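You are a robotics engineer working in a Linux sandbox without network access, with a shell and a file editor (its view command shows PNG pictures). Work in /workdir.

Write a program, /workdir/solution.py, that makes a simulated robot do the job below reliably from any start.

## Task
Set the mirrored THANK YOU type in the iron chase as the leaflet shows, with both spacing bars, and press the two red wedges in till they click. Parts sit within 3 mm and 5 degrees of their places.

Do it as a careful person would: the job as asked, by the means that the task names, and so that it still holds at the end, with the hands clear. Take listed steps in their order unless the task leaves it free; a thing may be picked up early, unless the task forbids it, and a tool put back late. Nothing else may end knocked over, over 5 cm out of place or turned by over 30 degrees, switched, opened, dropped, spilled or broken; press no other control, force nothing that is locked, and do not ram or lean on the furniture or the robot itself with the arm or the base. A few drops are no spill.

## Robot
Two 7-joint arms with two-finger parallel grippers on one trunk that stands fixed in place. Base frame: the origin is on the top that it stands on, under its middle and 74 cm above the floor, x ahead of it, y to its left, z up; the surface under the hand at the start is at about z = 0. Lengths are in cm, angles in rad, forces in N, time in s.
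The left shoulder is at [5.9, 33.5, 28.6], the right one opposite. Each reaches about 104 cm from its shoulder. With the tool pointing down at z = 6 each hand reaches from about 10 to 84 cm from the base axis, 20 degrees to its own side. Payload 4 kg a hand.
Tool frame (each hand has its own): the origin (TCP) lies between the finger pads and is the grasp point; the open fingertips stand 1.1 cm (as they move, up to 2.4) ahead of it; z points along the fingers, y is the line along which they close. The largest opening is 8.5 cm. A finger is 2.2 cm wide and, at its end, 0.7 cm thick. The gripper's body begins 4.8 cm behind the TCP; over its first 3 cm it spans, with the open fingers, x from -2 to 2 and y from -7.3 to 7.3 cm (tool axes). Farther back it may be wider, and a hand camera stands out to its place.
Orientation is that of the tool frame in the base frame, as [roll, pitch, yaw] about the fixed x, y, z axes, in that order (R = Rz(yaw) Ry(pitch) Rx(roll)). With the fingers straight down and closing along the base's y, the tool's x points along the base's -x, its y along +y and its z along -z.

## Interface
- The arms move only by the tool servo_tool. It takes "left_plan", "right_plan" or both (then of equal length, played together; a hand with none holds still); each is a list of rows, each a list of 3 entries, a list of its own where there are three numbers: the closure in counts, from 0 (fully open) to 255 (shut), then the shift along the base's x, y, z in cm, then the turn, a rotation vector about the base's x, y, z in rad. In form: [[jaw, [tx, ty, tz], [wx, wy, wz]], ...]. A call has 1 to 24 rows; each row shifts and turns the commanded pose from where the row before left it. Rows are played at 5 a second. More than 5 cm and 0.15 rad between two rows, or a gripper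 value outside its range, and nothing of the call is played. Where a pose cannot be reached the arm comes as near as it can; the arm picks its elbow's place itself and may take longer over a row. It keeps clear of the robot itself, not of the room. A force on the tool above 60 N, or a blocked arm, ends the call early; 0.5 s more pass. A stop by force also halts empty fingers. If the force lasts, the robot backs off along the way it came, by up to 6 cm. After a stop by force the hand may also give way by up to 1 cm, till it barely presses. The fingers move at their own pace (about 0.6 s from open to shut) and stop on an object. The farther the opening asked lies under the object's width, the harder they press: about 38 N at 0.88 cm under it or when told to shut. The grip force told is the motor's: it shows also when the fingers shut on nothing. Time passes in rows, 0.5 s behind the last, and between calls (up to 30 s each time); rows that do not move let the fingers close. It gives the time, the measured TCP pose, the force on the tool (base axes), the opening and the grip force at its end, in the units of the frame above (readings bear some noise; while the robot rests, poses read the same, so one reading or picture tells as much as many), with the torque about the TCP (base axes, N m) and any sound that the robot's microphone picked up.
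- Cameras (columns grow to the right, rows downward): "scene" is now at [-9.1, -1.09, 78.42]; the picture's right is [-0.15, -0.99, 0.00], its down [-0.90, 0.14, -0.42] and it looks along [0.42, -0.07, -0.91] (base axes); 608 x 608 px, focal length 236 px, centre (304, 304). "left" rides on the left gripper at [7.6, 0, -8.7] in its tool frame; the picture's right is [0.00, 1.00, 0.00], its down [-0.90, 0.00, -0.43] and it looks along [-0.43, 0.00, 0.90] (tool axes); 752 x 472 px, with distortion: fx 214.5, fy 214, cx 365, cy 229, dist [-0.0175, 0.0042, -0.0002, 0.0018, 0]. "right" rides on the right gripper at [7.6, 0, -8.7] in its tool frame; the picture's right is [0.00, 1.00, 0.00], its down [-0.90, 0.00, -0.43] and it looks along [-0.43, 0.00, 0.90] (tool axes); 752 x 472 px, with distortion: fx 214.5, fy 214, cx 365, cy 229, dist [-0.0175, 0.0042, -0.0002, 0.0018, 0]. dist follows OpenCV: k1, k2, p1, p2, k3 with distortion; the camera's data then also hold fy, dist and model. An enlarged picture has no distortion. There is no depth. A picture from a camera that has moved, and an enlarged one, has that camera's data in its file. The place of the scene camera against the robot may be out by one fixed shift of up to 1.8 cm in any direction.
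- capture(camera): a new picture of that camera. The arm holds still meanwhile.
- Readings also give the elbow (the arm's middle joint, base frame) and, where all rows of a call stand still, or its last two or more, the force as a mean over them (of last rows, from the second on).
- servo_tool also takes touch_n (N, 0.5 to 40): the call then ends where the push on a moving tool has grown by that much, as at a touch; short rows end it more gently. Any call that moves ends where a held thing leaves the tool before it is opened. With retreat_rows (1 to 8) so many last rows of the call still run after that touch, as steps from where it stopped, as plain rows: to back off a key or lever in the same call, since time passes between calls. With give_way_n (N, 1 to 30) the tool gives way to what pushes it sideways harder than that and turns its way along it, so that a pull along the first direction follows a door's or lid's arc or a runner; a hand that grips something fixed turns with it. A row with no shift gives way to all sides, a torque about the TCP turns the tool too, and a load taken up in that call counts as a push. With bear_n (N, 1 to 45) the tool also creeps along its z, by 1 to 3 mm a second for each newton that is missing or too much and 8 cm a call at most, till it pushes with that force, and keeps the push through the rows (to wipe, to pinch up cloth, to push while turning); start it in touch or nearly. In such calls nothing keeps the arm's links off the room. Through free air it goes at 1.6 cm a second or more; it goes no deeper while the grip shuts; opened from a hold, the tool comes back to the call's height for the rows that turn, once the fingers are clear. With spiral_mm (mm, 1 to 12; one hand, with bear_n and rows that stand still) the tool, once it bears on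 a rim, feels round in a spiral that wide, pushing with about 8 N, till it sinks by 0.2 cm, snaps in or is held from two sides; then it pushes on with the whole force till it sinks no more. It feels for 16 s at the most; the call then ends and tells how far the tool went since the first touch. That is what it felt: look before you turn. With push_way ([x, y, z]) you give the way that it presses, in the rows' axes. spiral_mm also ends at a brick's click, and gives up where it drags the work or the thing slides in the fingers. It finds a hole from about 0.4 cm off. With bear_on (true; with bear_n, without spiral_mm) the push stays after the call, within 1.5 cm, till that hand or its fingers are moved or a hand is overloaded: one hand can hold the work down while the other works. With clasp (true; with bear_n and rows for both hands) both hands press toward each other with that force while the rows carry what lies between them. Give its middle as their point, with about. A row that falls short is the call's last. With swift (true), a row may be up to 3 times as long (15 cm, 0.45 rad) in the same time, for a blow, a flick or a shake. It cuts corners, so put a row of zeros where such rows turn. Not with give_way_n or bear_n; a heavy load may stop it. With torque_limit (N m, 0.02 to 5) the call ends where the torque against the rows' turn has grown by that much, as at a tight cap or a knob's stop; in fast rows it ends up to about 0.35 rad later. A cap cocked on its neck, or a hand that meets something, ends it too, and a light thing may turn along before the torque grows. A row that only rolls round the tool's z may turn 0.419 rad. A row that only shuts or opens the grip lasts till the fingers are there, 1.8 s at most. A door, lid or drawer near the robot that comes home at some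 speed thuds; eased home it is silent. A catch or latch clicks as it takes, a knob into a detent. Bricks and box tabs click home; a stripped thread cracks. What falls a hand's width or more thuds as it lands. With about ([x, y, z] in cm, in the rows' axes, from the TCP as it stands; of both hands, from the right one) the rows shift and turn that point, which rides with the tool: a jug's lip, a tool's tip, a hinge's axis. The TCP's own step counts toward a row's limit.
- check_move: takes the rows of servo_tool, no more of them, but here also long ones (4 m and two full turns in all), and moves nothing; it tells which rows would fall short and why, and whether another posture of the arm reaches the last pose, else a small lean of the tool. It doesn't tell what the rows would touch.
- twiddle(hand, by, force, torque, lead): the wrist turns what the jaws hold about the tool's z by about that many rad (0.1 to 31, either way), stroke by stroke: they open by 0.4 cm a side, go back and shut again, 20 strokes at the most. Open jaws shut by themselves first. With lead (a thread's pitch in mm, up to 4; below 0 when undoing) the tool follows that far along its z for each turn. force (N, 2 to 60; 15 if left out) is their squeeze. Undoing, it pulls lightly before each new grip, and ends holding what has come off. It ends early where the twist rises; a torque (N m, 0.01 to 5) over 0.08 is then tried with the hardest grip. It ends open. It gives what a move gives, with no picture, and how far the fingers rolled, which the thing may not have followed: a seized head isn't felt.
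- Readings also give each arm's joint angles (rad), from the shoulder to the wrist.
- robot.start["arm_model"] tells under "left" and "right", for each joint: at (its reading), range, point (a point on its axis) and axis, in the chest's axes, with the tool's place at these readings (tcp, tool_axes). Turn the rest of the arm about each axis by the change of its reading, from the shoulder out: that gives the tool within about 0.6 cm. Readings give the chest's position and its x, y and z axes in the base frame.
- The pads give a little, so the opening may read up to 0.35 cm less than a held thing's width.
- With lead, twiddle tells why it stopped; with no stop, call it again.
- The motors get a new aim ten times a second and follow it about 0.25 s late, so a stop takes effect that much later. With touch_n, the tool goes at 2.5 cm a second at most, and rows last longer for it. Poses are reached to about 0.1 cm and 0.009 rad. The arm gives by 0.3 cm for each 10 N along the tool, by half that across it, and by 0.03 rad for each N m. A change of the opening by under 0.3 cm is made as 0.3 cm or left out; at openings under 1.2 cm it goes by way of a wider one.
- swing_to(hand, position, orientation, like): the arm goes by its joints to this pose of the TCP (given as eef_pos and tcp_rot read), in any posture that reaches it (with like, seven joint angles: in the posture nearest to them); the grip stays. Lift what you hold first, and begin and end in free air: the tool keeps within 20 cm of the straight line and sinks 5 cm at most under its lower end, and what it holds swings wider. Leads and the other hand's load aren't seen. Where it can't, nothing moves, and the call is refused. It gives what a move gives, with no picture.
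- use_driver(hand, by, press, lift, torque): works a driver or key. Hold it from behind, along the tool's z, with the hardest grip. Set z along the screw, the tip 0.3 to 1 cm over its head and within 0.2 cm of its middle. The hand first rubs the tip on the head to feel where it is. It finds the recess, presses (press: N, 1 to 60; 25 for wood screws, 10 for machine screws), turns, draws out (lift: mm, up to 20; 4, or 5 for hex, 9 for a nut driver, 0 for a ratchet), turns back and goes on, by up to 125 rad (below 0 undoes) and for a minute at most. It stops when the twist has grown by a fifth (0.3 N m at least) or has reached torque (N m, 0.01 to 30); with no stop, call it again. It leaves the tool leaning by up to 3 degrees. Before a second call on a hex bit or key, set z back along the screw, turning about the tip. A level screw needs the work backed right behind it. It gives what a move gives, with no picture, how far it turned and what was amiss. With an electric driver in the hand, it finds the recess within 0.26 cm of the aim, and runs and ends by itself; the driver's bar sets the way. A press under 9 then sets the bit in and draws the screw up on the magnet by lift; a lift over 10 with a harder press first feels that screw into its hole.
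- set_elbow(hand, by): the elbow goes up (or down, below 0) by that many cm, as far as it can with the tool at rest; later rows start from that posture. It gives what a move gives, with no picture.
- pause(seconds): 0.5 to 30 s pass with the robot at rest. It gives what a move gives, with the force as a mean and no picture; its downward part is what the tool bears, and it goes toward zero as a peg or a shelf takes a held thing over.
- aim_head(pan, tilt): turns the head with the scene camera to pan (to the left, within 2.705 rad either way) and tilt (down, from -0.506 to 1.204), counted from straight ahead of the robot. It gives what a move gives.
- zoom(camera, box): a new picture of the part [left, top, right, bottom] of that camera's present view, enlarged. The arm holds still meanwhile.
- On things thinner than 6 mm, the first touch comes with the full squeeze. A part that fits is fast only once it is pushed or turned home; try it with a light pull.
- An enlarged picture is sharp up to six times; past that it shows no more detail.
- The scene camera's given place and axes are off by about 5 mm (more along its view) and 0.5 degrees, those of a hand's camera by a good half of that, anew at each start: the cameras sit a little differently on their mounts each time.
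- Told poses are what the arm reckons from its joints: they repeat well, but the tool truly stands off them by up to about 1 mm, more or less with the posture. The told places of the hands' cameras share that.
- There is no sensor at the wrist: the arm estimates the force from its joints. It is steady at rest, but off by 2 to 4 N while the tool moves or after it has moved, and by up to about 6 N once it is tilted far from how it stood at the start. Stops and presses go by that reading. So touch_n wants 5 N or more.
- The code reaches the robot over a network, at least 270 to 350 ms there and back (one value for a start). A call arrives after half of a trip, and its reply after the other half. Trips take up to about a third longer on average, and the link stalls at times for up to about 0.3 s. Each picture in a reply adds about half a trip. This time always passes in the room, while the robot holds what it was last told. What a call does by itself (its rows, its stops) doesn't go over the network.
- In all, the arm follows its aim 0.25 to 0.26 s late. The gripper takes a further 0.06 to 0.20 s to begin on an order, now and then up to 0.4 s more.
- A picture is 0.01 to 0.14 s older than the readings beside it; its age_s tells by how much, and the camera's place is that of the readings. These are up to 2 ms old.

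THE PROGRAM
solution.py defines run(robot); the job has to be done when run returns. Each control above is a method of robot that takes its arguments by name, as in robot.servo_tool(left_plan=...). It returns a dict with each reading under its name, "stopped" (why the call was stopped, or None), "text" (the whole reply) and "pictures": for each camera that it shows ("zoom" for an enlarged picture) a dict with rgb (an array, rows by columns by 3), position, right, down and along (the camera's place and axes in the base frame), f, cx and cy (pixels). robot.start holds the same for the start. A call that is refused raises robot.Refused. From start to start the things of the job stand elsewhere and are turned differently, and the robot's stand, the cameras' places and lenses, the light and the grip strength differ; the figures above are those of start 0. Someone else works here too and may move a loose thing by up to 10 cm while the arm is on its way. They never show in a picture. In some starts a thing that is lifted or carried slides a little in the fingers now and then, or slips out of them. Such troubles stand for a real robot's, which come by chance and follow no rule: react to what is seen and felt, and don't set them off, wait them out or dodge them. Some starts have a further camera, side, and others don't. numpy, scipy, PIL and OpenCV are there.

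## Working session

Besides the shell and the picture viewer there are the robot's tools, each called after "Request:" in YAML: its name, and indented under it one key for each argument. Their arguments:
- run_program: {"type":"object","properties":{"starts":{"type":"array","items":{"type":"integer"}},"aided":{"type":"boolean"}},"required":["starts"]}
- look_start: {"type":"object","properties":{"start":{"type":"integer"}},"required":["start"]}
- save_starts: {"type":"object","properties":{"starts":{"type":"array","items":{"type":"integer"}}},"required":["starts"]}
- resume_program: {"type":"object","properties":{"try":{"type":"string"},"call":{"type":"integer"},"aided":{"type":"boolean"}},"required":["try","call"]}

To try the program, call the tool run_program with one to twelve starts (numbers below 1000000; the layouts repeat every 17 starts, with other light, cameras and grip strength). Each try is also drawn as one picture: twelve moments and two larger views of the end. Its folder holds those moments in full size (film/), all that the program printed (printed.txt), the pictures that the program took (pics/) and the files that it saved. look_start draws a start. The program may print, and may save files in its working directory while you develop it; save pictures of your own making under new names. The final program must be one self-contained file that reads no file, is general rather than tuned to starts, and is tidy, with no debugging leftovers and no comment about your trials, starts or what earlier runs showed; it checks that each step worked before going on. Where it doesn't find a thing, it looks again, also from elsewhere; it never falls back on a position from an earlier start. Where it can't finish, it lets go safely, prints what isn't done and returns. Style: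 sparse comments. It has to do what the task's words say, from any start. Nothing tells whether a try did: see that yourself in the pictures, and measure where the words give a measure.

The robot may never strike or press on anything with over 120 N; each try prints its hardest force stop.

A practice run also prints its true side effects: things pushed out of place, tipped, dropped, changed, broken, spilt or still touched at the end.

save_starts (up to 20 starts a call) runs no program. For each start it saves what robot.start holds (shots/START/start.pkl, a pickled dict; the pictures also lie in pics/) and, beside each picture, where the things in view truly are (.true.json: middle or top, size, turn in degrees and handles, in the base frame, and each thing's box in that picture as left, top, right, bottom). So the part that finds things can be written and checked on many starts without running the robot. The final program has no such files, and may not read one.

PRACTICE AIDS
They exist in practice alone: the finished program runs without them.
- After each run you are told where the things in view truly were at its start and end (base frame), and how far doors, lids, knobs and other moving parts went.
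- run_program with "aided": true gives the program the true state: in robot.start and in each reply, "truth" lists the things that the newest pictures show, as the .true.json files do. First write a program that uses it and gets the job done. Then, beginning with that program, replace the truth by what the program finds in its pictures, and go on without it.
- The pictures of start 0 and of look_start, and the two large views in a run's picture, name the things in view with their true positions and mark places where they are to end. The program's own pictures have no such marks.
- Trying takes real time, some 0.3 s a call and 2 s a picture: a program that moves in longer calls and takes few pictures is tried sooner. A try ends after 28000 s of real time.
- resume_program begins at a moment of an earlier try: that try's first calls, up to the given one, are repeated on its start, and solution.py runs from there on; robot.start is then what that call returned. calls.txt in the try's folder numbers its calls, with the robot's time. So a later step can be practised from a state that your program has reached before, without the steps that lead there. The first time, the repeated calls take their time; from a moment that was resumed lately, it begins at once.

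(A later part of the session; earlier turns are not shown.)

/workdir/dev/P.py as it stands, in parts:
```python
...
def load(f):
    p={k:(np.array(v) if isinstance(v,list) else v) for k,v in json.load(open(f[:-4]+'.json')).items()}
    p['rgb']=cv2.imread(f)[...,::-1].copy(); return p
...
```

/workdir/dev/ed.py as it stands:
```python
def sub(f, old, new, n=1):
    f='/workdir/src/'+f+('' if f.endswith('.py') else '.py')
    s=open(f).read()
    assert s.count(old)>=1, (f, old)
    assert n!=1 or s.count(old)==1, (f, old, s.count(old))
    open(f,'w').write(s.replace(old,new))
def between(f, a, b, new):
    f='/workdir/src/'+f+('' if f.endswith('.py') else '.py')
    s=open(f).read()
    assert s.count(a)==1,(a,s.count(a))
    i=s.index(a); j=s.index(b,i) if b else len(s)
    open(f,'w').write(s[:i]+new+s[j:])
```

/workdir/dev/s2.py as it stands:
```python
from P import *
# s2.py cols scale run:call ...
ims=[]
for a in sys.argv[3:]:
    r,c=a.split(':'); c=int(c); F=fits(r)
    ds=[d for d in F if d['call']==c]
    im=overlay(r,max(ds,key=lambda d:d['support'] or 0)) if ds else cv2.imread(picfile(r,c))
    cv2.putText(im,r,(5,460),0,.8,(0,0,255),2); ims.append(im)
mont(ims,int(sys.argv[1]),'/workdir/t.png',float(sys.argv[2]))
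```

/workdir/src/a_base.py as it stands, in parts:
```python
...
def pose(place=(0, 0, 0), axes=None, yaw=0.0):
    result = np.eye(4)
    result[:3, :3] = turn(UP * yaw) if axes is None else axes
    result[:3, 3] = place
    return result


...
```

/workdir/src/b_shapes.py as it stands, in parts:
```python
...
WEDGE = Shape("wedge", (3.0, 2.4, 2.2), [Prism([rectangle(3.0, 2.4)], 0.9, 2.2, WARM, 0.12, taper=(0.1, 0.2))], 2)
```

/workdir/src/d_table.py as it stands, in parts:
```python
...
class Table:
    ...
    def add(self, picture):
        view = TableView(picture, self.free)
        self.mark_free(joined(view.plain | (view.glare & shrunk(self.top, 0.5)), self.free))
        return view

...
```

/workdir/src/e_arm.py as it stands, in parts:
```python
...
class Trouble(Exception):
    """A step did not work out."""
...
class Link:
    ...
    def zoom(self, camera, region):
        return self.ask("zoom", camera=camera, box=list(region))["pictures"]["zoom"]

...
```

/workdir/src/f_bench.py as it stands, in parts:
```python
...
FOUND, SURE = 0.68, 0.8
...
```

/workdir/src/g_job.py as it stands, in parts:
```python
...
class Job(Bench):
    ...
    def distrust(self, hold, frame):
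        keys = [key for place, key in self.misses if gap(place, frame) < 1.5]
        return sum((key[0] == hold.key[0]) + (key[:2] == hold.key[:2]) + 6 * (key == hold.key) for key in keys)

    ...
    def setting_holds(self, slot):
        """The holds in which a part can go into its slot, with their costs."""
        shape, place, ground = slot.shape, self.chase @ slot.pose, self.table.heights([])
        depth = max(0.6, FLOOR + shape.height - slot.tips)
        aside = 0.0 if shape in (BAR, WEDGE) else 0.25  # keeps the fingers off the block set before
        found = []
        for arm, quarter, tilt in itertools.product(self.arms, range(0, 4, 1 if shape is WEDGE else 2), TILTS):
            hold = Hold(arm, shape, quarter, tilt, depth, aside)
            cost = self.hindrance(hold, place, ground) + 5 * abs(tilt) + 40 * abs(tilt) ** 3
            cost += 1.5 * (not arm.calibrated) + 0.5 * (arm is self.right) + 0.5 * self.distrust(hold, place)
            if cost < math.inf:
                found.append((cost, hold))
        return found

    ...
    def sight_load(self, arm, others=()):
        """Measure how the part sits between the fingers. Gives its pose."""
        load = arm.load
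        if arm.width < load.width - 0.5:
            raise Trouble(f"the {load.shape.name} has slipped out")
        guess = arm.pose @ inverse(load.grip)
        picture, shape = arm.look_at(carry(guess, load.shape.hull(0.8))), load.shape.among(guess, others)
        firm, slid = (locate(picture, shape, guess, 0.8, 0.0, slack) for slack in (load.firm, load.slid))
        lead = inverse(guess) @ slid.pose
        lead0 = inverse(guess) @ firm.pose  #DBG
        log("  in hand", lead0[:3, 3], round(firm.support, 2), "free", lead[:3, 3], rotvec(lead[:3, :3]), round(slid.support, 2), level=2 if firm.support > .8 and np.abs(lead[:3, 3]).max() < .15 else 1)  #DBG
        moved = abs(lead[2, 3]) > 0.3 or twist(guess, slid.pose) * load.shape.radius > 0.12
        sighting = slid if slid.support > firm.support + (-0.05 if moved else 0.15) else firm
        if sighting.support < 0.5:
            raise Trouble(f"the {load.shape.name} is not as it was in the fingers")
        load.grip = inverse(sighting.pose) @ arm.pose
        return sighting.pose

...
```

View /workdir/runs/025_start56/film.png

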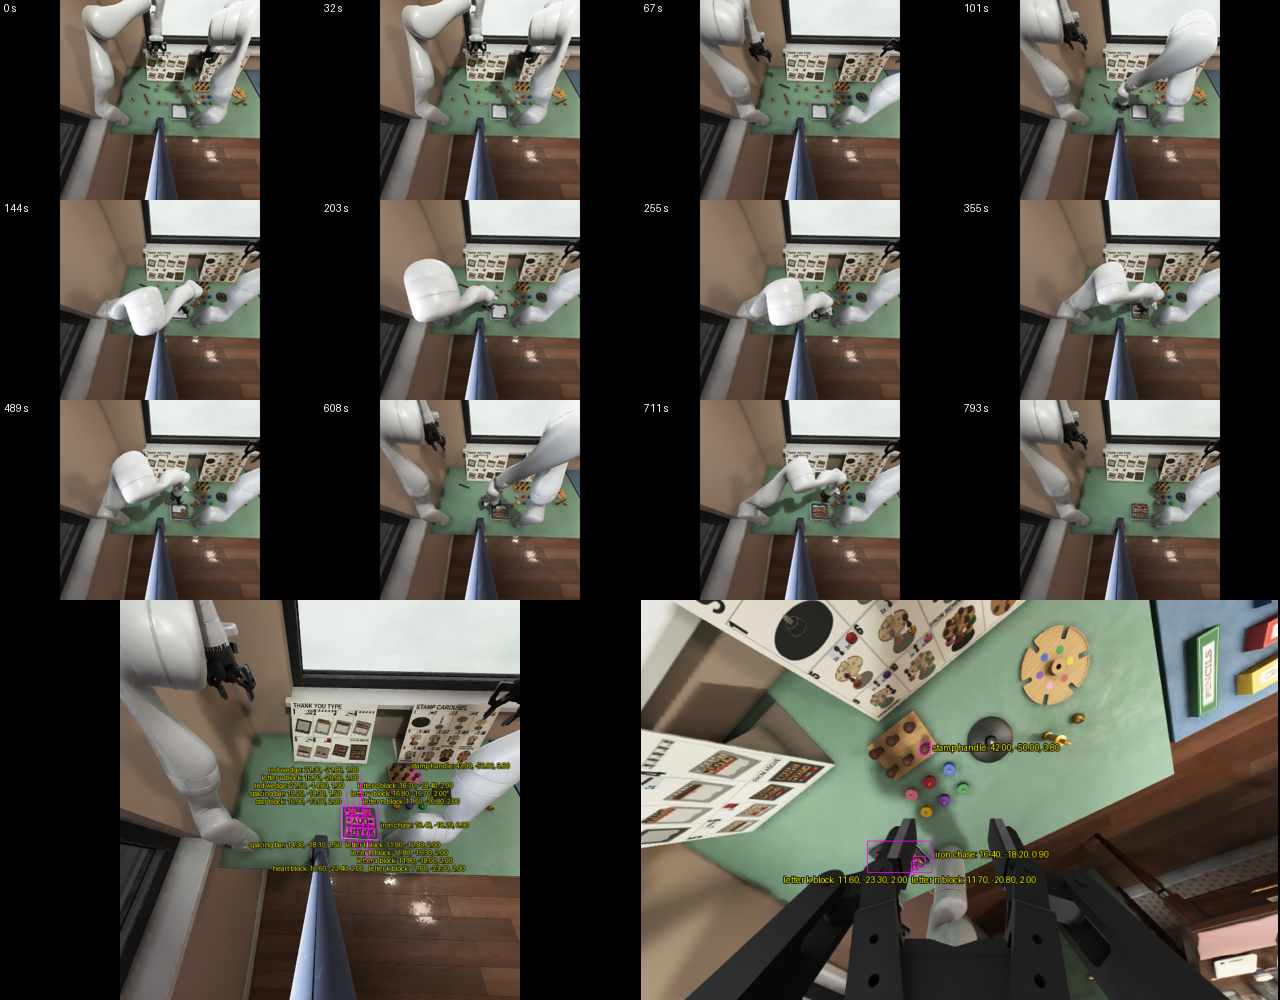

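```bash
cd /workdir; sed -n '/^ 51[0-9]/,/^ 586/p' runs/025_start59/log.txt | grep -v -E "miss|elbow" | cut -c1-190 | head -70; echo; sed -n '/^ 41[6-9]/,/^ 445/p' runs/025_start62/log.txt | grep -v -E "miss|elbow" | cut -c1-190 | head -40
```

```text
 510 778.7~     id [37. 24.] [('heart', 0.47), ('star', 0.43), ('T', 0.39), ('wedge', 0.84), ('bar', 0.28)] [('heart', 0.3), ('star', 0.27), ('T', 0.24), ('wedge', 1.0)]
 510 778.7~   close wedge [36.96 24.04 0.00 yaw -100.8 tilt 0.0] 1.0
 513 784.2~   width 2.4 2.4 dz -0.01
 514 784.2~    go right [23.67 35.73  7.93] cost 0.0 top 7.9
 516 787.2~   in hand [-0.02 -0.   -0.  ] 0.89 free [-0.01  0.   -0.  ] [-0.   -0.01  0.  ] 0.89
 517 787.2~   chase [29.05 38.56 0.00 yaw -94.9 tilt 0.0] 0.61
 519 792.3~   leg [-0.35 -0.07  1.8   0.18] at [-0.35 -0.04  1.79] [0.8, 0.5, -0.3]
 520 793.9~   leg [ 0.22 -0.07  1.8   0.18] at [0.1  0.   1.86] [1.8, 3.9, -0.9]
 521 796.5~   leg [ 0.   -0.07  0.92] at [ 0.03 -0.08  0.9 ] [-0.4, 1.6, -0.2]
 522 796.5    in hand [-0.  0.  0.] 0.32 free [-0.06  0.    0.71] [-0.    0.05  0.  ] 0.62
 522 796.5~   seat [-0.03 -0.08 0.81 yaw -0.1 tilt 3.0] [1.68 1.69 1.53 1.53]
 523 796.5~    go right [23.69 35.81  7.23] cost 0.0 top 7.3
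 525 798.8    in hand [-0.  0. -0.] 0.42 free [ 0.09  0.   -0.69] [ 0.   -0.06 -0.  ] 0.89
 526 798.8~   chase [29.06 38.59 0.00 yaw -95.0 tilt 0.0] 0.72
 528 803.9~   leg [-0.35 -0.07  1.8   0.18] at [-0.35 -0.1   1.78] [0.4, -1.1, 1.3]
 529 805.5~   leg [ 0.3  -0.07  1.8   0.18] at [ 0.11 -0.08  1.91] [0.7, 1.9, -1.2]
 530 808.1~   leg [ 0.   -0.07  0.92] at [ 0.05 -0.05  0.96] [0.8, 1.7, 0.4]
 531 808.1    in hand [-0.  0. -0.] 0.3 free [-0.05  0.    0.69] [ 0.    0.05 -0.  ] 0.61
 531 808.1~   seat [-0.01 -0.05 0.85 yaw -0.1 tilt 3.0] [1.73 1.72 1.57 1.57]
 532 808.1~    go right [23.71 35.79  7.24] cost 0.0 top 7.3
 534 810.4    in hand [-0.01  0.    0.  ] 0.42 free [ 0.08  0.   -0.69] [ 0.   -0.05  0.  ] 0.89
 535 810.4~   chase [29.10 38.57 0.00 yaw -94.9 tilt 0.0] 0.67
 537 815.5~   leg [-0.35 -0.07  1.8   0.18] at [-0.37 -0.05  1.77] [0.9, -0.8, 0.1]
 538 817.1~   leg [ 0.38 -0.07  1.8   0.18] at [ 0.12 -0.08  1.93] [0.4, 4.9, -0.7]
 539 819.7~   leg [ 0.   -0.07  0.92] at [ 0.03 -0.06  0.94] [-0.4, 1.1, 0.9]
 540 819.7    in hand [ 0. -0.  0.] 0.32 free [-0.07 -0.    0.73] [0.   0.05 0.  ] 0.62
 540 819.7~   seat [-0.04 -0.06 0.87 yaw 0.2 tilt 3.2] [1.76 1.75 1.59 1.58]
 540 819.7  TROUBLE the wedge does not go in
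 541 819.7~    go right [20.99 25.88  7.2 ] cost 0.0 top 7.3
 543 822.8    in hand [-0.  0.  0.] 0.4 free [ 0.11  0.   -0.73] [ 0.   -0.06 -0.  ] 0.89
 546 829.4  PLAN wedge ('left', 1, -0.3) cost 2.6 [21.00 26.00 0.00 yaw -94.9 tilt 0.0] 
 547 829.4~    go right [ 39.84 -56.14  42.  ] cost 0.0 top 42.0
 553 841.2~    go left [21.37 25.97  8.48] cost 0.0 top 42.0
 556 847.1~     id [21. 26.] [('heart', 0.52), ('star', 0.48), ('T', 0.42), ('wedge', 0.88), ('bar', 0.28)] [('heart', 0.28), ('star', 0.19), ('T', 0.35), ('wedge', 1.0)]
 556 847.1~   close wedge [20.98 25.98 0.00 yaw -95.2 tilt 0.0] 1.0
 559 852.5~   width 3.0 3.0 dz 0.01
 560 852.5~    go left [24.05 35.16  7.99] cost 0.0 top 8.0
 562 855.6~   in hand [-0.  0.  0.] 0.99 free [0.   0.04 0.03] [-0. -0. -0.] 0.99
 563 855.6~   chase [29.05 38.61 -0.00 yaw -95.3 tilt 0.0] 0.99
 565 860.4~   leg [-0.35 -0.07  1.8   0.18] at [-0.35 -0.08  1.8 ] [-0.6, 1.9, 2.2]
 566 862.0~   leg [ 0.22 -0.07  1.8   0.18] at [ 0.13 -0.02  1.81] [-0.5, 6.4, 2.4]
 567 864.6~   leg [ 0.   -0.07  0.92] at [ 0.06 -0.02  0.92] [-1.5, -1.3, 1.5]
 568 864.6~   in hand [ 0.   -0.01  0.  ] 0.89 free [ 0.   -0.01  0.  ] [-0.  0.  0.] 0.89
 568 864.6~   seat [0.06 -0.03 0.12 yaw 0.1 tilt 0.1] [0.93 0.92 0.92 0.92]
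 571 868.3~    go left [24.14 35.54  9.28] cost 0.0 top 11.5
 575 876.1    HEARD heard: snap
 575 876.1     stop: stopped in row 14 (left hand): the force on the tool changed by as much as was asked; the commanded pose now l [-0.2, -0.1, 5.1]
 575 876.1    pressed -0.02 [-0.2, -0.1, 5.1]
 578 879.7    SET wedge [0.04 -0.06 0.01 yaw -0.0 tilt 0.1] 1.0
 579 879.7~    go left [29.06 38.6  10.  ] cost 0.0 top 10.3
 582 884.4~   chase [29.04 38.57 -0.00 yaw -95.3 tilt 0.0] 0.96
 582 884.4    SET K [0.00 0.00 -0.00 yaw 0.0 tilt 0.0] 0.87
 582 884.4    SET N [0.02 -0.02 -0.00 yaw 0.1 tilt 0.0] 0.8
 582 884.4    SET A [0.01 -0.01 -0.00 yaw -0.1 tilt 0.0] 0.84
 582 884.4    SET H [0.01 -0.01 -0.00 yaw -0.1 tilt 0.0] 0.9
 582 884.4    SET T [0.04 -0.03 -0.00 yaw 0.0 tilt 0.0] 0.92
 582 884.4    SET bar [0.00 0.00 0.00 yaw 0.6 tilt 0.0] 0.58
 582 884.4    SET heart [-0.00 0.00 -0.00 yaw -0.1 tilt 0.0] 0.83
 582 884.4    SET U [0.01 -0.00 -0.00 yaw -0.0 tilt 0.0] 0.89
 582 884.4    SET O [0.06 -0.01 -0.00 yaw -0.1 tilt 0.0] 0.78
 582 884.4    SET Y [0.06 -0.00 -0.00 yaw -0.1 tilt 0.0] 0.81
 582 884.4    SET star [0.08 -0.02 0.00 yaw -0.1 tilt 0.0] 0.89
 582 884.4    SET bar [0.01 -0.01 -0.00 yaw -0.2 tilt 0.0] 1.0
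 582 884.4    SET wedge [-0.01 -0.08 0.00 yaw 0.3 tilt 0.0] 1.0
 582 884.4    SET wedge [0.00 -0.08 0.00 yaw -0.1 tilt 0.0] 0.93
 583 884.4    SET bar [0.01 -0.00 0.00 yaw 0.2 tilt 0.0] 1.0
 584 884.4~    go left [31.49 65.13 42.  ] cost 0.0 top 42.0

 417 649.2~     id [18.36 45.2 ] [('heart', 0.51), ('star', 0.47), ('T', 0.42), ('wedge', 0.87), ('bar', 0.33)] [('heart', 0.3), ('star', 0.29), ('T', 0.28), ('wedge', 1.0), ('bar', 0.14)]
 417 649.2~   close wedge [18.26 45.12 0.00 yaw -143.8 tilt 0.0] 1.0
 420 654.9~   width 2.39 2.4 dz -0.01
 421 654.9~    go left [27.62 60.03  8.01] cost 0.0 top 8.0
 426 663.8    in hand [-0.18 -0.    0.  ] 0.37 free [-0.02  0.   -0.25] [ 0.    0.04 -0.  ] 0.87
 427 663.8~   chase [32.90 62.48 -0.00 yaw -93.9 tilt 0.0] 0.74
 429 668.9~   leg [-0.35 -0.07  1.8   0.18] at [-0.37 -0.07  1.8 ] [0.1, 0.4, 0.1]
 430 670.6~   leg [ 0.22 -0.07  1.8   0.18] at [ 0.03 -0.08  1.81] [-0.1, 3.4, -0.9]
 431 673.4~   leg [ 0.   -0.07  0.92] at [ 0.02 -0.09  0.96] [0.4, 0.9, 0.2]
 432 673.4    in hand [-0.04  0.   -0.  ] 0.47 free [ 0.31 -0.   -0.24] [ 0.   -0.01 -0.  ] 0.6
 432 673.4  TROUBLE the wedge is not as it was in the fingers
 433 673.4~    go left [19.04 60.52  8.24] cost 0.0 top 8.2
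 435 676.9    in hand [-0.03 -0.   -0.  ] 0.74 free [-0.03 -0.   -0.01] [-0.    0.02  0.  ] 0.87
 438 684.2  PLAN wedge ('left', 1, 0.0) cost 0.5 [19.00 60.00 0.00 yaw -93.9 tilt 0.0] 
 439 684.2~    go left [19.   60.    8.26] cost 0.0 top 11.4
 444 692.7~     id [19. 60.] [('heart', 0.45), ('star', 0.45), ('T', 0.4), ('wedge', 0.82), ('bar', 0.3)] [('heart', 0.2), ('star', 0.24), ('T', 0.28), ('wedge', 1.0)]
 444 692.7~   close wedge [18.96 60.04 0.00 yaw -93.9 tilt 0.0] 1.0
 448 699.6~   width 2.99 3.0 dz 0.03
 449 699.6~    go left [27.57 58.97  7.79] cost 0.0 top 7.8
 451 703.0~   in hand [-0.   -0.03  0.  ] 1.0 free [-0.   -0.02  0.02] [ 0. -0. -0.] 1.0
 452 703.0~   chase [32.86 62.45 -0.00 yaw -94.0 tilt 0.0] 0.72
 454 708.1~   leg [ 0.35 -0.07  1.8  -0.18] at [ 0.36 -0.02  1.82] [1.5, 0.3, 0.2]
 455 709.8~   leg [-0.22 -0.07  1.8  -0.18] at [-0.11 -0.06  1.83] [-0.1, -1.6, -0.7]
 456 712.5~   leg [ 0.   -0.07  0.92] at [-0.05 -0.07  0.96] [-1.5, -1.6, 1.6]
 457 712.5~   in hand [-0. -0.  0.] 0.89 free [-0.   -0.01  0.  ] [-0. -0. -0.] 0.89
 457 712.5~   seat [-0.05 -0.07 0.16 yaw 0.1 tilt 0.1] [0.96 0.96 0.96 0.96]
 460 716.8~    go left [27.65 59.31  9.06] cost 0.0 top 11.3
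 464 725.4    HEARD heard: snap
 464 725.4     stop: stopped in row 16 (left hand): the force on the tool changed by as much as was asked; the commanded pose now l [-0.6, -1.5, 4.6]
 464 725.4    pressed -0.02 [-0.6, -1.5, 4.6]
 467 728.8    SET wedge [-0.02 -0.08 0.01 yaw 0.3 tilt 0.0] 1.0
 468 728.8~    go left [30.18 59.5  10.  ] cost 0.0 top 10.1
 472 735.4~   chase [32.86 62.48 -0.00 yaw -93.9 tilt 0.0] 0.97
 472 735.4    SET K [-0.01 0.02 0.00 yaw 0.2 tilt 0.0] 1.0
 472 735.4    SET N [0.00 0.02 -0.00 yaw 0.2 tilt 0.0] 0.98
 472 735.4    SET A [0.01 0.02 -0.00 yaw -0.0 tilt 0.0] 0.98
 472 735.4    SET H [0.05 0.01 -0.00 yaw -0.0 tilt 0.0] 0.99
 472 735.4    SET T [0.06 0.00 -0.00 yaw 0.1 tilt 0.0] 0.96
 472 735.4    SET bar [-0.04 -0.00 0.00 yaw 0.2 tilt 0.0] 0.93
 472 735.4    SET heart [-0.01 0.02 0.00 yaw 0.1 tilt 0.0] 0.8
```

```bash
cd /workdir; grep -B9 -A12 "grip missed" runs/025_start53/log.txt runs/025_start65/log.txt -h | grep -v -E "miss \[|elbow" | cut -c1-190; grep -B3 -A14 "TROUBLE stopped in row 9" runs/025_start65/log.txt -h | grep -v -E "miss \[|elbow" | cut -c1-190;  sed -n '/^ 33[0-9]/,/^ 380/p' runs/025_start65/log.txt | grep -v -E "miss \[|elbow" | cut -c1-190 | head -50
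```

```text
 212 323.9~    go left [28.34 83.63  7.63] cost 0.0 top 11.1
 217 332.5~     id [28.34 83.63] [('star', 0.26), ('U', 0.25), ('heart', 0.24), ('wedge', 0.3), ('bar', 0.83)] [('bar', 0.95)]
 217 332.5~   close bar [28.43 83.72 0.00 yaw 162.3 tilt 0.0] 0.95
 220 338.1~   width 0.59 1.6 dz -0.01
 220 338.1  TROUBLE the grip missed the bar
 223 341.4~    go left [26.82 80.06 16.  ] cost 0.0 top 16.0
 228 348.2~     id [38.13 85.56] [('U', 0.25), ('K', 0.24), ('heart', 0.24), ('wedge', 0.32), ('bar', 0.83)] [('wedge', 0.42), ('bar', 1.0)]
 229 348.2~     id [34.07 86.63] [('U', 0.24), ('K', 0.22), ('A', 0.19), ('wedge', 0.25), ('bar', 0.84)] [('bar', 1.0)]
 229 348.2    found bar [34.07 86.62 0.00 yaw -16.0 tilt 0.0] 1.0 
 229 348.2  PLAN bar ('left', 0, 0.0) cost 0.0 [46.71 58.89 0.00 yaw -115.3 tilt 0.0] 
 230 348.2~    go left [46.71 58.89  7.63] cost 0.0 top 16.0
 232 354.5~     id [46.71 58.89] [('star', 0.23), ('U', 0.2), ('Y', 0.2), ('wedge', 0.26), ('bar', 0.78)] [('bar', 0.95)]
--
 175 262.3~     id [25.99 22.21] [('T', 0.75), ('heart', 0.55), ('star', 0.55), ('wedge', 0.64), ('bar', 0.31)] [('T', 0.78), ('heart', 0.46), ('star', 0.46), ('wedge', 0.71), ('bar', 0.22)]
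 175 262.3~   close T [26.25 22.41 0.00 yaw -103.9 tilt 0.0] 0.78
 178 267.6~   width 2.36 3.4 dz 0.04
 178 267.6  TROUBLE the grip missed the T
 181 270.8~    go left [27.37 18.02 16.  ] cost 0.0 top 16.0
 192 288.1~     id [33.12 20.23] [('T', 0.69), ('star', 0.52), ('heart', 0.52), ('wedge', 0.66), ('bar', 0.29)] [('T', 1.0), ('star', 0.54), ('heart', 0.51), ('wedge', 0.73)]
 327 490.0     stop: stopped in row 9 (left hand): the held thing left the tool; the commanded pose is now the measured one [-1.7, 1.7, 0.5]
 327 490.0  TROUBLE stopped in row 9 (left hand): the held thing left the tool; the commanded pose is now the measured one
 330 492.2~    go left [31.09 43.75 16.  ] cost 0.0 top 16.0
 336 500.8~     fallen [26.2  44.94] [([3.4, 2.05, 2.63], 0.94), ([2.63, 2.05, 3.4], 0.84), ([2.63, 2.05, 3.4], 0.79)]
 336 500.8    found O [25.98 44.84 0.80 yaw -0.4 tilt 0.0] 0.94 TUMBLED [3.4  2.05 2.63]
 336 500.8  ROLL O [3.4  2.05 2.63] ('left', 1, -0.75) [25.98 44.84 0.80 yaw -0.4 tilt 0.0] 3.9
 337 500.8~    go left [25.99 45.67  8.88] cost 0.0 top 16.0
 340 508.4~   close O [25.95 44.87 0.80 yaw -0.1 tilt 0.0] 0.69
 330 492.2~    go left [31.09 43.75 16.  ] cost 0.0 top 16.0
 336 500.8~     fallen [26.2  44.94] [([3.4, 2.05, 2.63], 0.94), ([2.63, 2.05, 3.4], 0.84), ([2.63, 2.05, 3.4], 0.79)]
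 336 500.8    found O [25.98 44.84 0.80 yaw -0.4 tilt 0.0] 0.94 TUMBLED [3.4  2.05 2.63]
 336 500.8  ROLL O [3.4  2.05 2.63] ('left', 1, -0.75) [25.98 44.84 0.80 yaw -0.4 tilt 0.0] 3.9
 337 500.8~    go left [25.99 45.67  8.88] cost 0.0 top 16.0
 340 508.4~   close O [25.95 44.87 0.80 yaw -0.1 tilt 0.0] 0.69
 343 513.5~   width 3.4 3.4 dz -0.02
 344 513.5~    go left [22.56 60.01  7.56] cost 0.0 top 7.6
 350 523.1    in hand [ 0.   -0.06 -0.  ] 0.7 free [-0.   -0.23 -0.07] [ 0. -0. -0.] 0.99
 354 529.6~    go left [22.7  56.73 16.  ] cost 0.0 top 16.0
 358 534.0~     id [22.7  60.13] [('heart', 0.55), ('star', 0.48), ('Y', 0.44), ('wedge', 0.54), ('bar', 0.38)] [('heart', 0.6), ('star', 0.32), ('Y', 0.41), ('wedge', 0.47), ('bar', 0.16)]
 359 534.0~     fallen [23.   60.25] [([3.4, 2.63, 2.3], 0.9), ([3.4, 2.05, 2.63], 0.58), ('[22.34 60.06 0.38 yaw -1.6 tilt 19.0]', 0.52)]
 359 534.0~     fallen [16.   65.25] [([2.63, 2.05, 3.4], 0.49), ([3.4, 2.63, 2.3], 0.43), ([3.4, 2.05, 2.63], 0.42)]
 359 534.0~     fallen [22. 69.] [([3.4, 2.05, 2.63], 0.47), ([2.63, 2.05, 3.4], 0.46), ('[23.81 68.91 -0.00 yaw -60.9 tilt 0.0]', 0.26)]
 359 534.0    found O [22.74 60.06 0.00 yaw -90.9 tilt 0.0] 0.9 TUMBLED [3.4  2.63 2.3 ]
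 359 534.0  ROLL O [3.4  2.63 2.3 ] ('left', 1, -0.75) [22.74 60.06 0.00 yaw -90.9 tilt 0.0] 5.9
 360 534.0~    go left [23.57 60.05  7.75] cost 0.0 top 16.0
 364 544.1    gone ('O', 0.49750009179115295)
 364 544.1  TROUBLE the O is not where it was
 368 548.1~    go left [21.38 56.69 16.  ] cost 0.0 top 16.0
 373 554.5~     id [22.64 60.61] [('heart', 0.54), ('star', 0.47), ('Y', 0.43), ('wedge', 0.55), ('bar', 0.45)] [('heart', 0.61), ('star', 0.54), ('Y', 0.37), ('wedge', 0.51), ('bar', 0.78)]
 374 554.5~     fallen [22.81 60.3 ] [([3.4, 2.63, 2.3], 0.89), ([3.4, 2.05, 2.63], 0.48), ('[22.71 60.05 0.17 yaw -1.0 tilt 1.1]', 0.46)]
 374 554.5~     fallen [14.56 64.55] [([3.4, 2.05, 2.63], 0.44), ([2.63, 2.05, 3.4], 0.44), ([3.4, 2.63, 2.3], 0.42)]
 374 554.5~     fallen [22.06 69.05] [([3.4, 2.05, 2.63], 0.49), ([2.63, 2.05, 3.4], 0.45), ([3.4, 2.63, 2.3], 0.38)]
 374 554.5    found O [22.74 60.05 0.00 yaw -90.8 tilt 0.0] 0.89 TUMBLED [3.4  2.63 2.3 ]
 374 554.5  ROLL O [3.4  2.63 2.3 ] ('left', 1, -0.6) [22.74 60.05 0.00 yaw -90.8 tilt 0.0] 11.1
 375 554.5~    go left [23.43 60.04  7.84] cost 0.0 top 16.0
 379 564.4~   close O [22.75 60.00 0.00 yaw -90.9 tilt 0.0] 0.65
```

```bash
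cd /workdir/dev; python3 s2.py 3 0.8 025_start59:516 025_start59:522 025_start59:525 025_start62:426 025_start62:432 025_start62:435; grep -h -B1 "seat" ../runs/02[05]*/log.txt | grep "in hand" | awk '{print}' | sed -E 's/.*\] ([0-9.]+) free.*\] ([0-9.]+)$/\1 \2/' | awk '{if ($1<0.62) print}' | tr '\n' ';'
```

```text
0.54 0.78;0.53 0.8;0.53 0.85;0.42 0.81;0.54 0.73;0.53 0.84;0.54 0.58;0.55 0.52;0.54 0.71;0.54 0.8;0.42 0.7;0.48 0.85;0.52 0.72;0.54 0.84;0.54 0.79;0.55 0.64;0.53 0.68;0.55 0.79;0.32 0.62;0.3 0.61;0.32 0.62;0.59 0.71;0.29 0.68;0.52 0.82;0.59 0.79;0.55 0.57;
```

View /workdir/t.png

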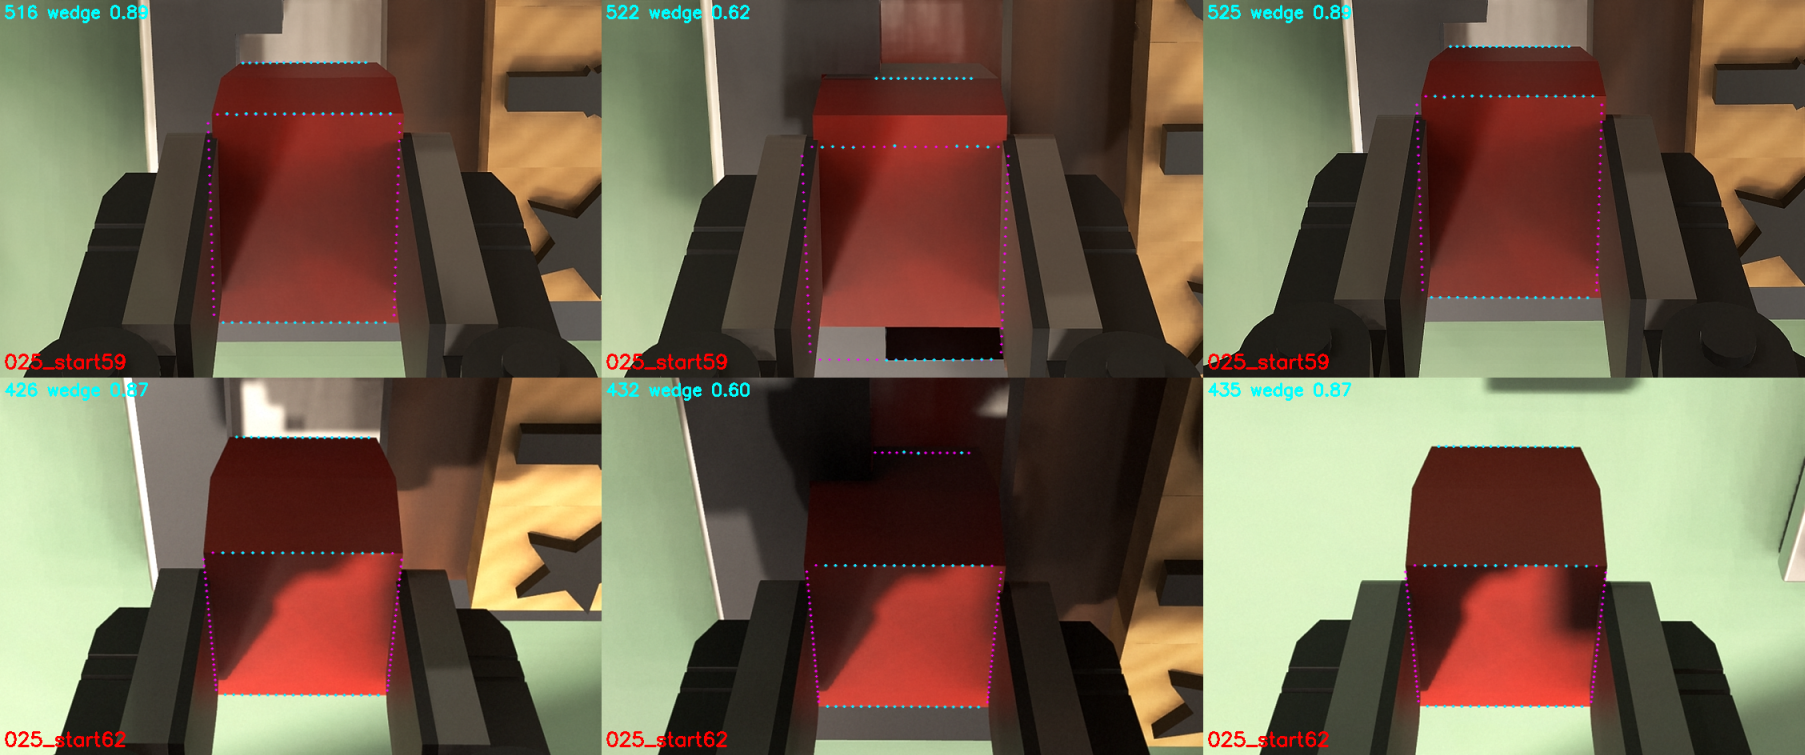

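```bash
cd /workdir/dev; python3 - <<'E'
from ed import *
sub('g_job.py', '''        if sighting.support < 0.5:
            raise Trouble(f"the {load.shape.name} is not as it was in the fingers")
''', '''        if others and sighting.support < FOUND:
            return guess
        if sighting.support < 0.5:
            raise Trouble(f"the {load.shape.name} is not as it was in the fingers")
''')
sub('g_job.py', '''        """Measure how the part sits between the fingers. Gives its pose."""''', '''        """Measure how the part sits between the fingers, unless other things hide too much of it. Gives its pose."""''')
sub('g_job.py', '''            cost += 1.5 * (not arm.calibrated) + 0.5 * (arm is self.right) + 0.5 * self.distrust(hold, place)
''', '''            cost += 1.5 * (not arm.calibrated) + 0.5 * (arm is self.right) + 0.5 * self.distrust(hold, place)
            cost += shape is WEDGE and quarter % 2 == 0  # the fingers would hide its long edges
''')
E
grep -h "PLAN wedge" ../runs/02[05]*/log.txt | grep -v via | sed -E "s/.*\('(left|right)', ([01]), ([-0-9.]+)\) cost ([0-9.]+).*/\2/" | sort | uniq -c; grep -h -A12 "width 2.[34][0-9]* 2.4 " ../runs/02[05]*/log.txt | grep -c "leg \[ 0. "; grep -h -A14 "width [23].[0-9]* 3.0 " ../runs/02[05]*/log.txt | grep -c "leg \[ 0. "
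```

```text
     29 0
     22 1
29
21
```

```bash
cd /workdir/dev; python3 - <<'E'
from ed import *
sub('g_job.py', '''            cost += shape is WEDGE and quarter % 2 == 0  # the fingers would hide its long edges
''', '')
E
cd ..; ls shots/3 shots/3/pics; python3 - <<'E'
import json,glob
for s in (0,3):
    for f in sorted(glob.glob(f'/workdir/shots/{s}/**/*.true.json',recursive=True))[:3]:
        d=json.load(open(f)); print(f, type(d)); 
        L=d if isinstance(d,list) else d.get('things',d)
        print(str(L)[:700])
E
```

```text
shots/3:
pics
start.pkl

shots/3/pics:
000_left.json
000_left.png
000_left.true.json
000_right.json
000_right.png
000_right.true.json
000_scene.json
000_scene.png
000_scene.true.json
/workdir/shots/0/pics/000_left.true.json <class 'dict'>
[{'name': 'iron chase', 'centre': [33.9, -4.0, 0.9], 'size': [16.8, 16.2, 1.8], 'yaw': 180.0, 'tilt': 0, 'foot_top_z': [0.0, 1.8], 'box': [173, 64, 293, 173]}, {'name': 'letter t block', 'centre': [13.8, -3.9, 1.2], 'size': [2.4, 3.4, 2.3], 'yaw': 67.0, 'tilt': 0, 'foot_top_z': [0.0, 2.3]}, {'name': 'letter h block', 'centre': [23.3, 11.8, 1.2], 'size': [2.6, 3.4, 2.3], 'yaw': -14.0, 'tilt': 0, 'foot_top_z': [0.0, 2.3], 'box': [311, 28, 339, 60]}, {'name': 'letter a block', 'centre': [16.3, -20.6, 1.2], 'size': [2.8, 3.4, 2.3], 'yaw': -99.0, 'tilt': 0, 'foot_top_z': [0.0, 2.3], 'box': [68, -17, 110, 4]}, {'name': 'letter n block', 'centre': [33.0, 16.2, 1.2], 'size': [2.7, 3.4, 2.3], 'yaw': 
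/workdir/shots/0/pics/000_right.true.json <class 'dict'>
[{'name': 'iron chase', 'centre': [33.9, -4.0, 0.9], 'size': [16.8, 16.2, 1.8], 'yaw': 180.0, 'tilt': 0, 'foot_top_z': [0.0, 1.8], 'box': [457, 29, 594, 151]}, {'name': 'letter t block', 'centre': [13.8, -3.9, 1.2], 'size': [2.4, 3.4, 2.3], 'yaw': 67.0, 'tilt': 0, 'foot_top_z': [0.0, 2.3]}, {'name': 'letter h block', 'centre': [23.3, 11.8, 1.2], 'size': [2.6, 3.4, 2.3], 'yaw': -14.0, 'tilt': 0, 'foot_top_z': [0.0, 2.3], 'box': [633, -16, 689, 26]}, {'name': 'letter a block', 'centre': [16.3, -20.6, 1.2], 'size': [2.8, 3.4, 2.3], 'yaw': -99.0, 'tilt': 0, 'foot_top_z': [0.0, 2.3]}, {'name': 'letter n block', 'centre': [33.0, 16.2, 1.2], 'size': [2.7, 3.4, 2.3], 'yaw': -32.0, 'tilt': 0, 'foot_t
/workdir/shots/0/pics/000_scene.true.json <class 'dict'>
[{'name': 'iron chase', 'centre': [33.9, -4.0, 0.9], 'size': [16.8, 16.2, 1.8], 'yaw': 180.0, 'tilt': 0, 'foot_top_z': [0.0, 1.8], 'box': [272, 267, 321, 312]}, {'name': 'letter t block', 'centre': [13.8, -3.9, 1.2], 'size': [2.4, 3.4, 2.3], 'yaw': 67.0, 'tilt': 0, 'foot_top_z': [0.0, 2.3], 'box': [299, 334, 308, 347]}, {'name': 'letter h block', 'centre': [23.3, 11.8, 1.2], 'size': [2.6, 3.4, 2.3], 'yaw': -14.0, 'tilt': 0, 'foot_top_z': [0.0, 2.3], 'box': [249, 315, 261, 325]}, {'name': 'letter a block', 'centre': [16.3, -20.6, 1.2], 'size': [2.8, 3.4, 2.3], 'yaw': -99.0, 'tilt': 0, 'foot_top_z': [0.0, 2.3], 'box': [345, 321, 355, 332]}, {'name': 'letter n block', 'centre': [33.0, 16.2, 1.2
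/workdir/shots/3/pics/000_left.true.json <class 'dict'>
[{'name': 'iron chase', 'centre': [31.1, 56.4, 0.9], 'size': [16.8, 16.2, 1.8], 'yaw': -90.0, 'tilt': 0, 'foot_top_z': [0.0, 1.8], 'box': [205, 253, 296, 315]}, {'name': 'letter t block', 'centre': [34.2, 28.3, 1.2], 'size': [2.4, 3.4, 2.3], 'yaw': 113.0, 'tilt': 0, 'foot_top_z': [0.0, 2.3], 'box': [122, 286, 149, 306]}, {'name': 'letter h block', 'centre': [36.7, 43.7, 1.2], 'size': [2.6, 3.4, 2.3], 'yaw': -14.0, 'tilt': 0, 'foot_top_z': [0.0, 2.3], 'box': [194, 296, 216, 313]}, {'name': 'letter a block', 'centre': [41.2, 33.9, 1.2], 'size': [2.8, 3.4, 2.3], 'yaw': 166.0, 'tilt': 0, 'foot_top_z': [0.0, 2.3], 'box': [160, 309, 183, 327]}, {'name': 'letter n block', 'centre': [39.9, 74.3, 1.2
/workdir/shots/3/pics/000_right.true.json <class 'dict'>
[{'name': 'iron chase', 'centre': [31.1, 56.4, 0.9], 'size': [16.8, 16.2, 1.8], 'yaw': -90.0, 'tilt': 0, 'foot_top_z': [0.0, 1.8], 'box': [597, 79, 768, 186]}, {'name': 'letter t block', 'centre': [34.2, 28.3, 1.2], 'size': [2.4, 3.4, 2.3], 'yaw': 113.0, 'tilt': 0, 'foot_top_z': [0.0, 2.3], 'box': [492, 144, 516, 169]}, {'name': 'letter h block', 'centre': [36.7, 43.7, 1.2], 'size': [2.6, 3.4, 2.3], 'yaw': -14.0, 'tilt': 0, 'foot_top_z': [0.0, 2.3], 'box': [567, 161, 603, 182]}, {'name': 'letter a block', 'centre': [41.2, 33.9, 1.2], 'size': [2.8, 3.4, 2.3], 'yaw': 166.0, 'tilt': 0, 'foot_top_z': [0.0, 2.3], 'box': [508, 185, 539, 206]}, {'name': 'letter n block', 'centre': [39.9, 74.3, 1.2]
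/workdir/shots/3/pics/000_scene.true.json <class 'dict'>
[{'name': 'iron chase', 'centre': [31.1, 56.4, 0.9], 'size': [16.8, 16.2, 1.8], 'yaw': -90.0, 'tilt': 0, 'foot_top_z': [0.0, 1.8], 'box': [289, 260, 355, 309]}, {'name': 'letter t block', 'centre': [34.2, 28.3, 1.2], 'size': [2.4, 3.4, 2.3], 'yaw': 113.0, 'tilt': 0, 'foot_top_z': [0.0, 2.3], 'box': [379, 329, 392, 343]}, {'name': 'letter h block', 'centre': [36.7, 43.7, 1.2], 'size': [2.6, 3.4, 2.3], 'yaw': -14.0, 'tilt': 0, 'foot_top_z': [0.0, 2.3], 'box': [352, 293, 364, 306]}, {'name': 'letter a block', 'centre': [41.2, 33.9, 1.2], 'size': [2.8, 3.4, 2.3], 'yaw': 166.0, 'tilt': 0, 'foot_top_z': [0.0, 2.3], 'box': [382, 306, 396, 320]}, {'name': 'letter n block', 'centre': [39.9, 74.3, 1.2
```

```bash
cd /workdir; python3 - <<'E'
import json,glob
for s in range(17):
    out=set()
    for f in sorted(glob.glob(f'/workdir/shots/{s}/pics/*.true.json')):
        d=json.load(open(f))
        if s==0: print(d.keys())
        for t in d['things']:
            if 'leaflet' in t['name']: out.add((f.split('_')[-1][:5],str({k:v for k,v in t.items()})))
    print(s, sorted(out)[:2])
E
```

```text
dict_keys(['time_s', 'things'])
dict_keys(['time_s', 'things'])
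dict_keys(['time_s', 'things'])
0 []
1 []
2 []
3 []
4 [('left.', "{'name': 'leaflet', 'centre': [63.4, -4.5, 13.3], 'size': [42.0, 19.3, 26.5], 'yaw': -90.0, 'tilt': 0, 'foot_top_z': [0.0, 26.5], 'box': [-35, 240, 371, 480]}"), ('right', "{'name': 'leaflet', 'centre': [63.4, -4.5, 13.3], 'size': [42.0, 19.3, 26.5], 'yaw': -90.0, 'tilt': 0, 'foot_top_z': [0.0, 26.5], 'box': [372, 202, 703, 377]}")]
5 []
6 []
7 []
8 []
9 []
10 []
11 []
12 [('left.', "{'name': 'leaflet', 'centre': [62.6, -3.5, 13.3], 'size': [42.0, 19.3, 26.5], 'yaw': -91.0, 'tilt': 0, 'foot_top_z': [0.0, 26.5], 'box': [53, 221, 437, 468]}"), ('right', "{'name': 'leaflet', 'centre': [62.6, -3.5, 13.3], 'size': [42.0, 19.3, 26.5], 'yaw': -91.0, 'tilt': 0, 'foot_top_z': [0.0, 26.5], 'box': [393, 220, 770, 427]}")]
13 []
14 []
15 [('left.', "{'name': 'leaflet', 'centre': [57.6, -2.8, 13.3], 'size': [42.0, 19.3, 26.5], 'yaw': -88.0, 'tilt': 0, 'foot_top_z': [0.0, 26.5], 'box': [-33, 204, 383, 456]}"), ('right', "{'name': 'leaflet', 'centre': [57.6, -2.8, 13.3], 'size': [42.0, 19.3, 26.5], 'yaw': -88.0, 'tilt': 0, 'foot_top_z': [0.0, 26.5], 'box': [309, 196, 653, 381]}")]
16 []
```

```bash
cd /workdir; cat > solution.py <<'E'
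import numpy as np, cv2
def run(robot):
    t = robot.start["truth"]
    t = t["things"] if isinstance(t, dict) else t
    ys = [x["centre"][1] for x in t if "block" in x["name"] or "chase" in x["name"]]
    y = float(np.mean(ys))
    robot.aim_head(pan=float(np.arctan2(y, 68)), tilt=0.8)
    p = robot.capture(camera="scene")["pictures"]["scene"]
    for i, dy in enumerate((12, -12)):
        v = np.array([58, y + dy, 11]) - p["position"]
        u, w = (v @ np.array(p[k]) / (v @ np.array(p["along"])) * p["f"] + 304 for k in ("right", "down"))
        z = robot.zoom(camera="scene", box=[int(u - 51), int(w - 51), int(u + 51), int(w + 51)])["pictures"]["zoom"]
        cv2.imwrite(f"leaf{i}.png", z["rgb"][..., ::-1])
E
```

```text
(no output)
```

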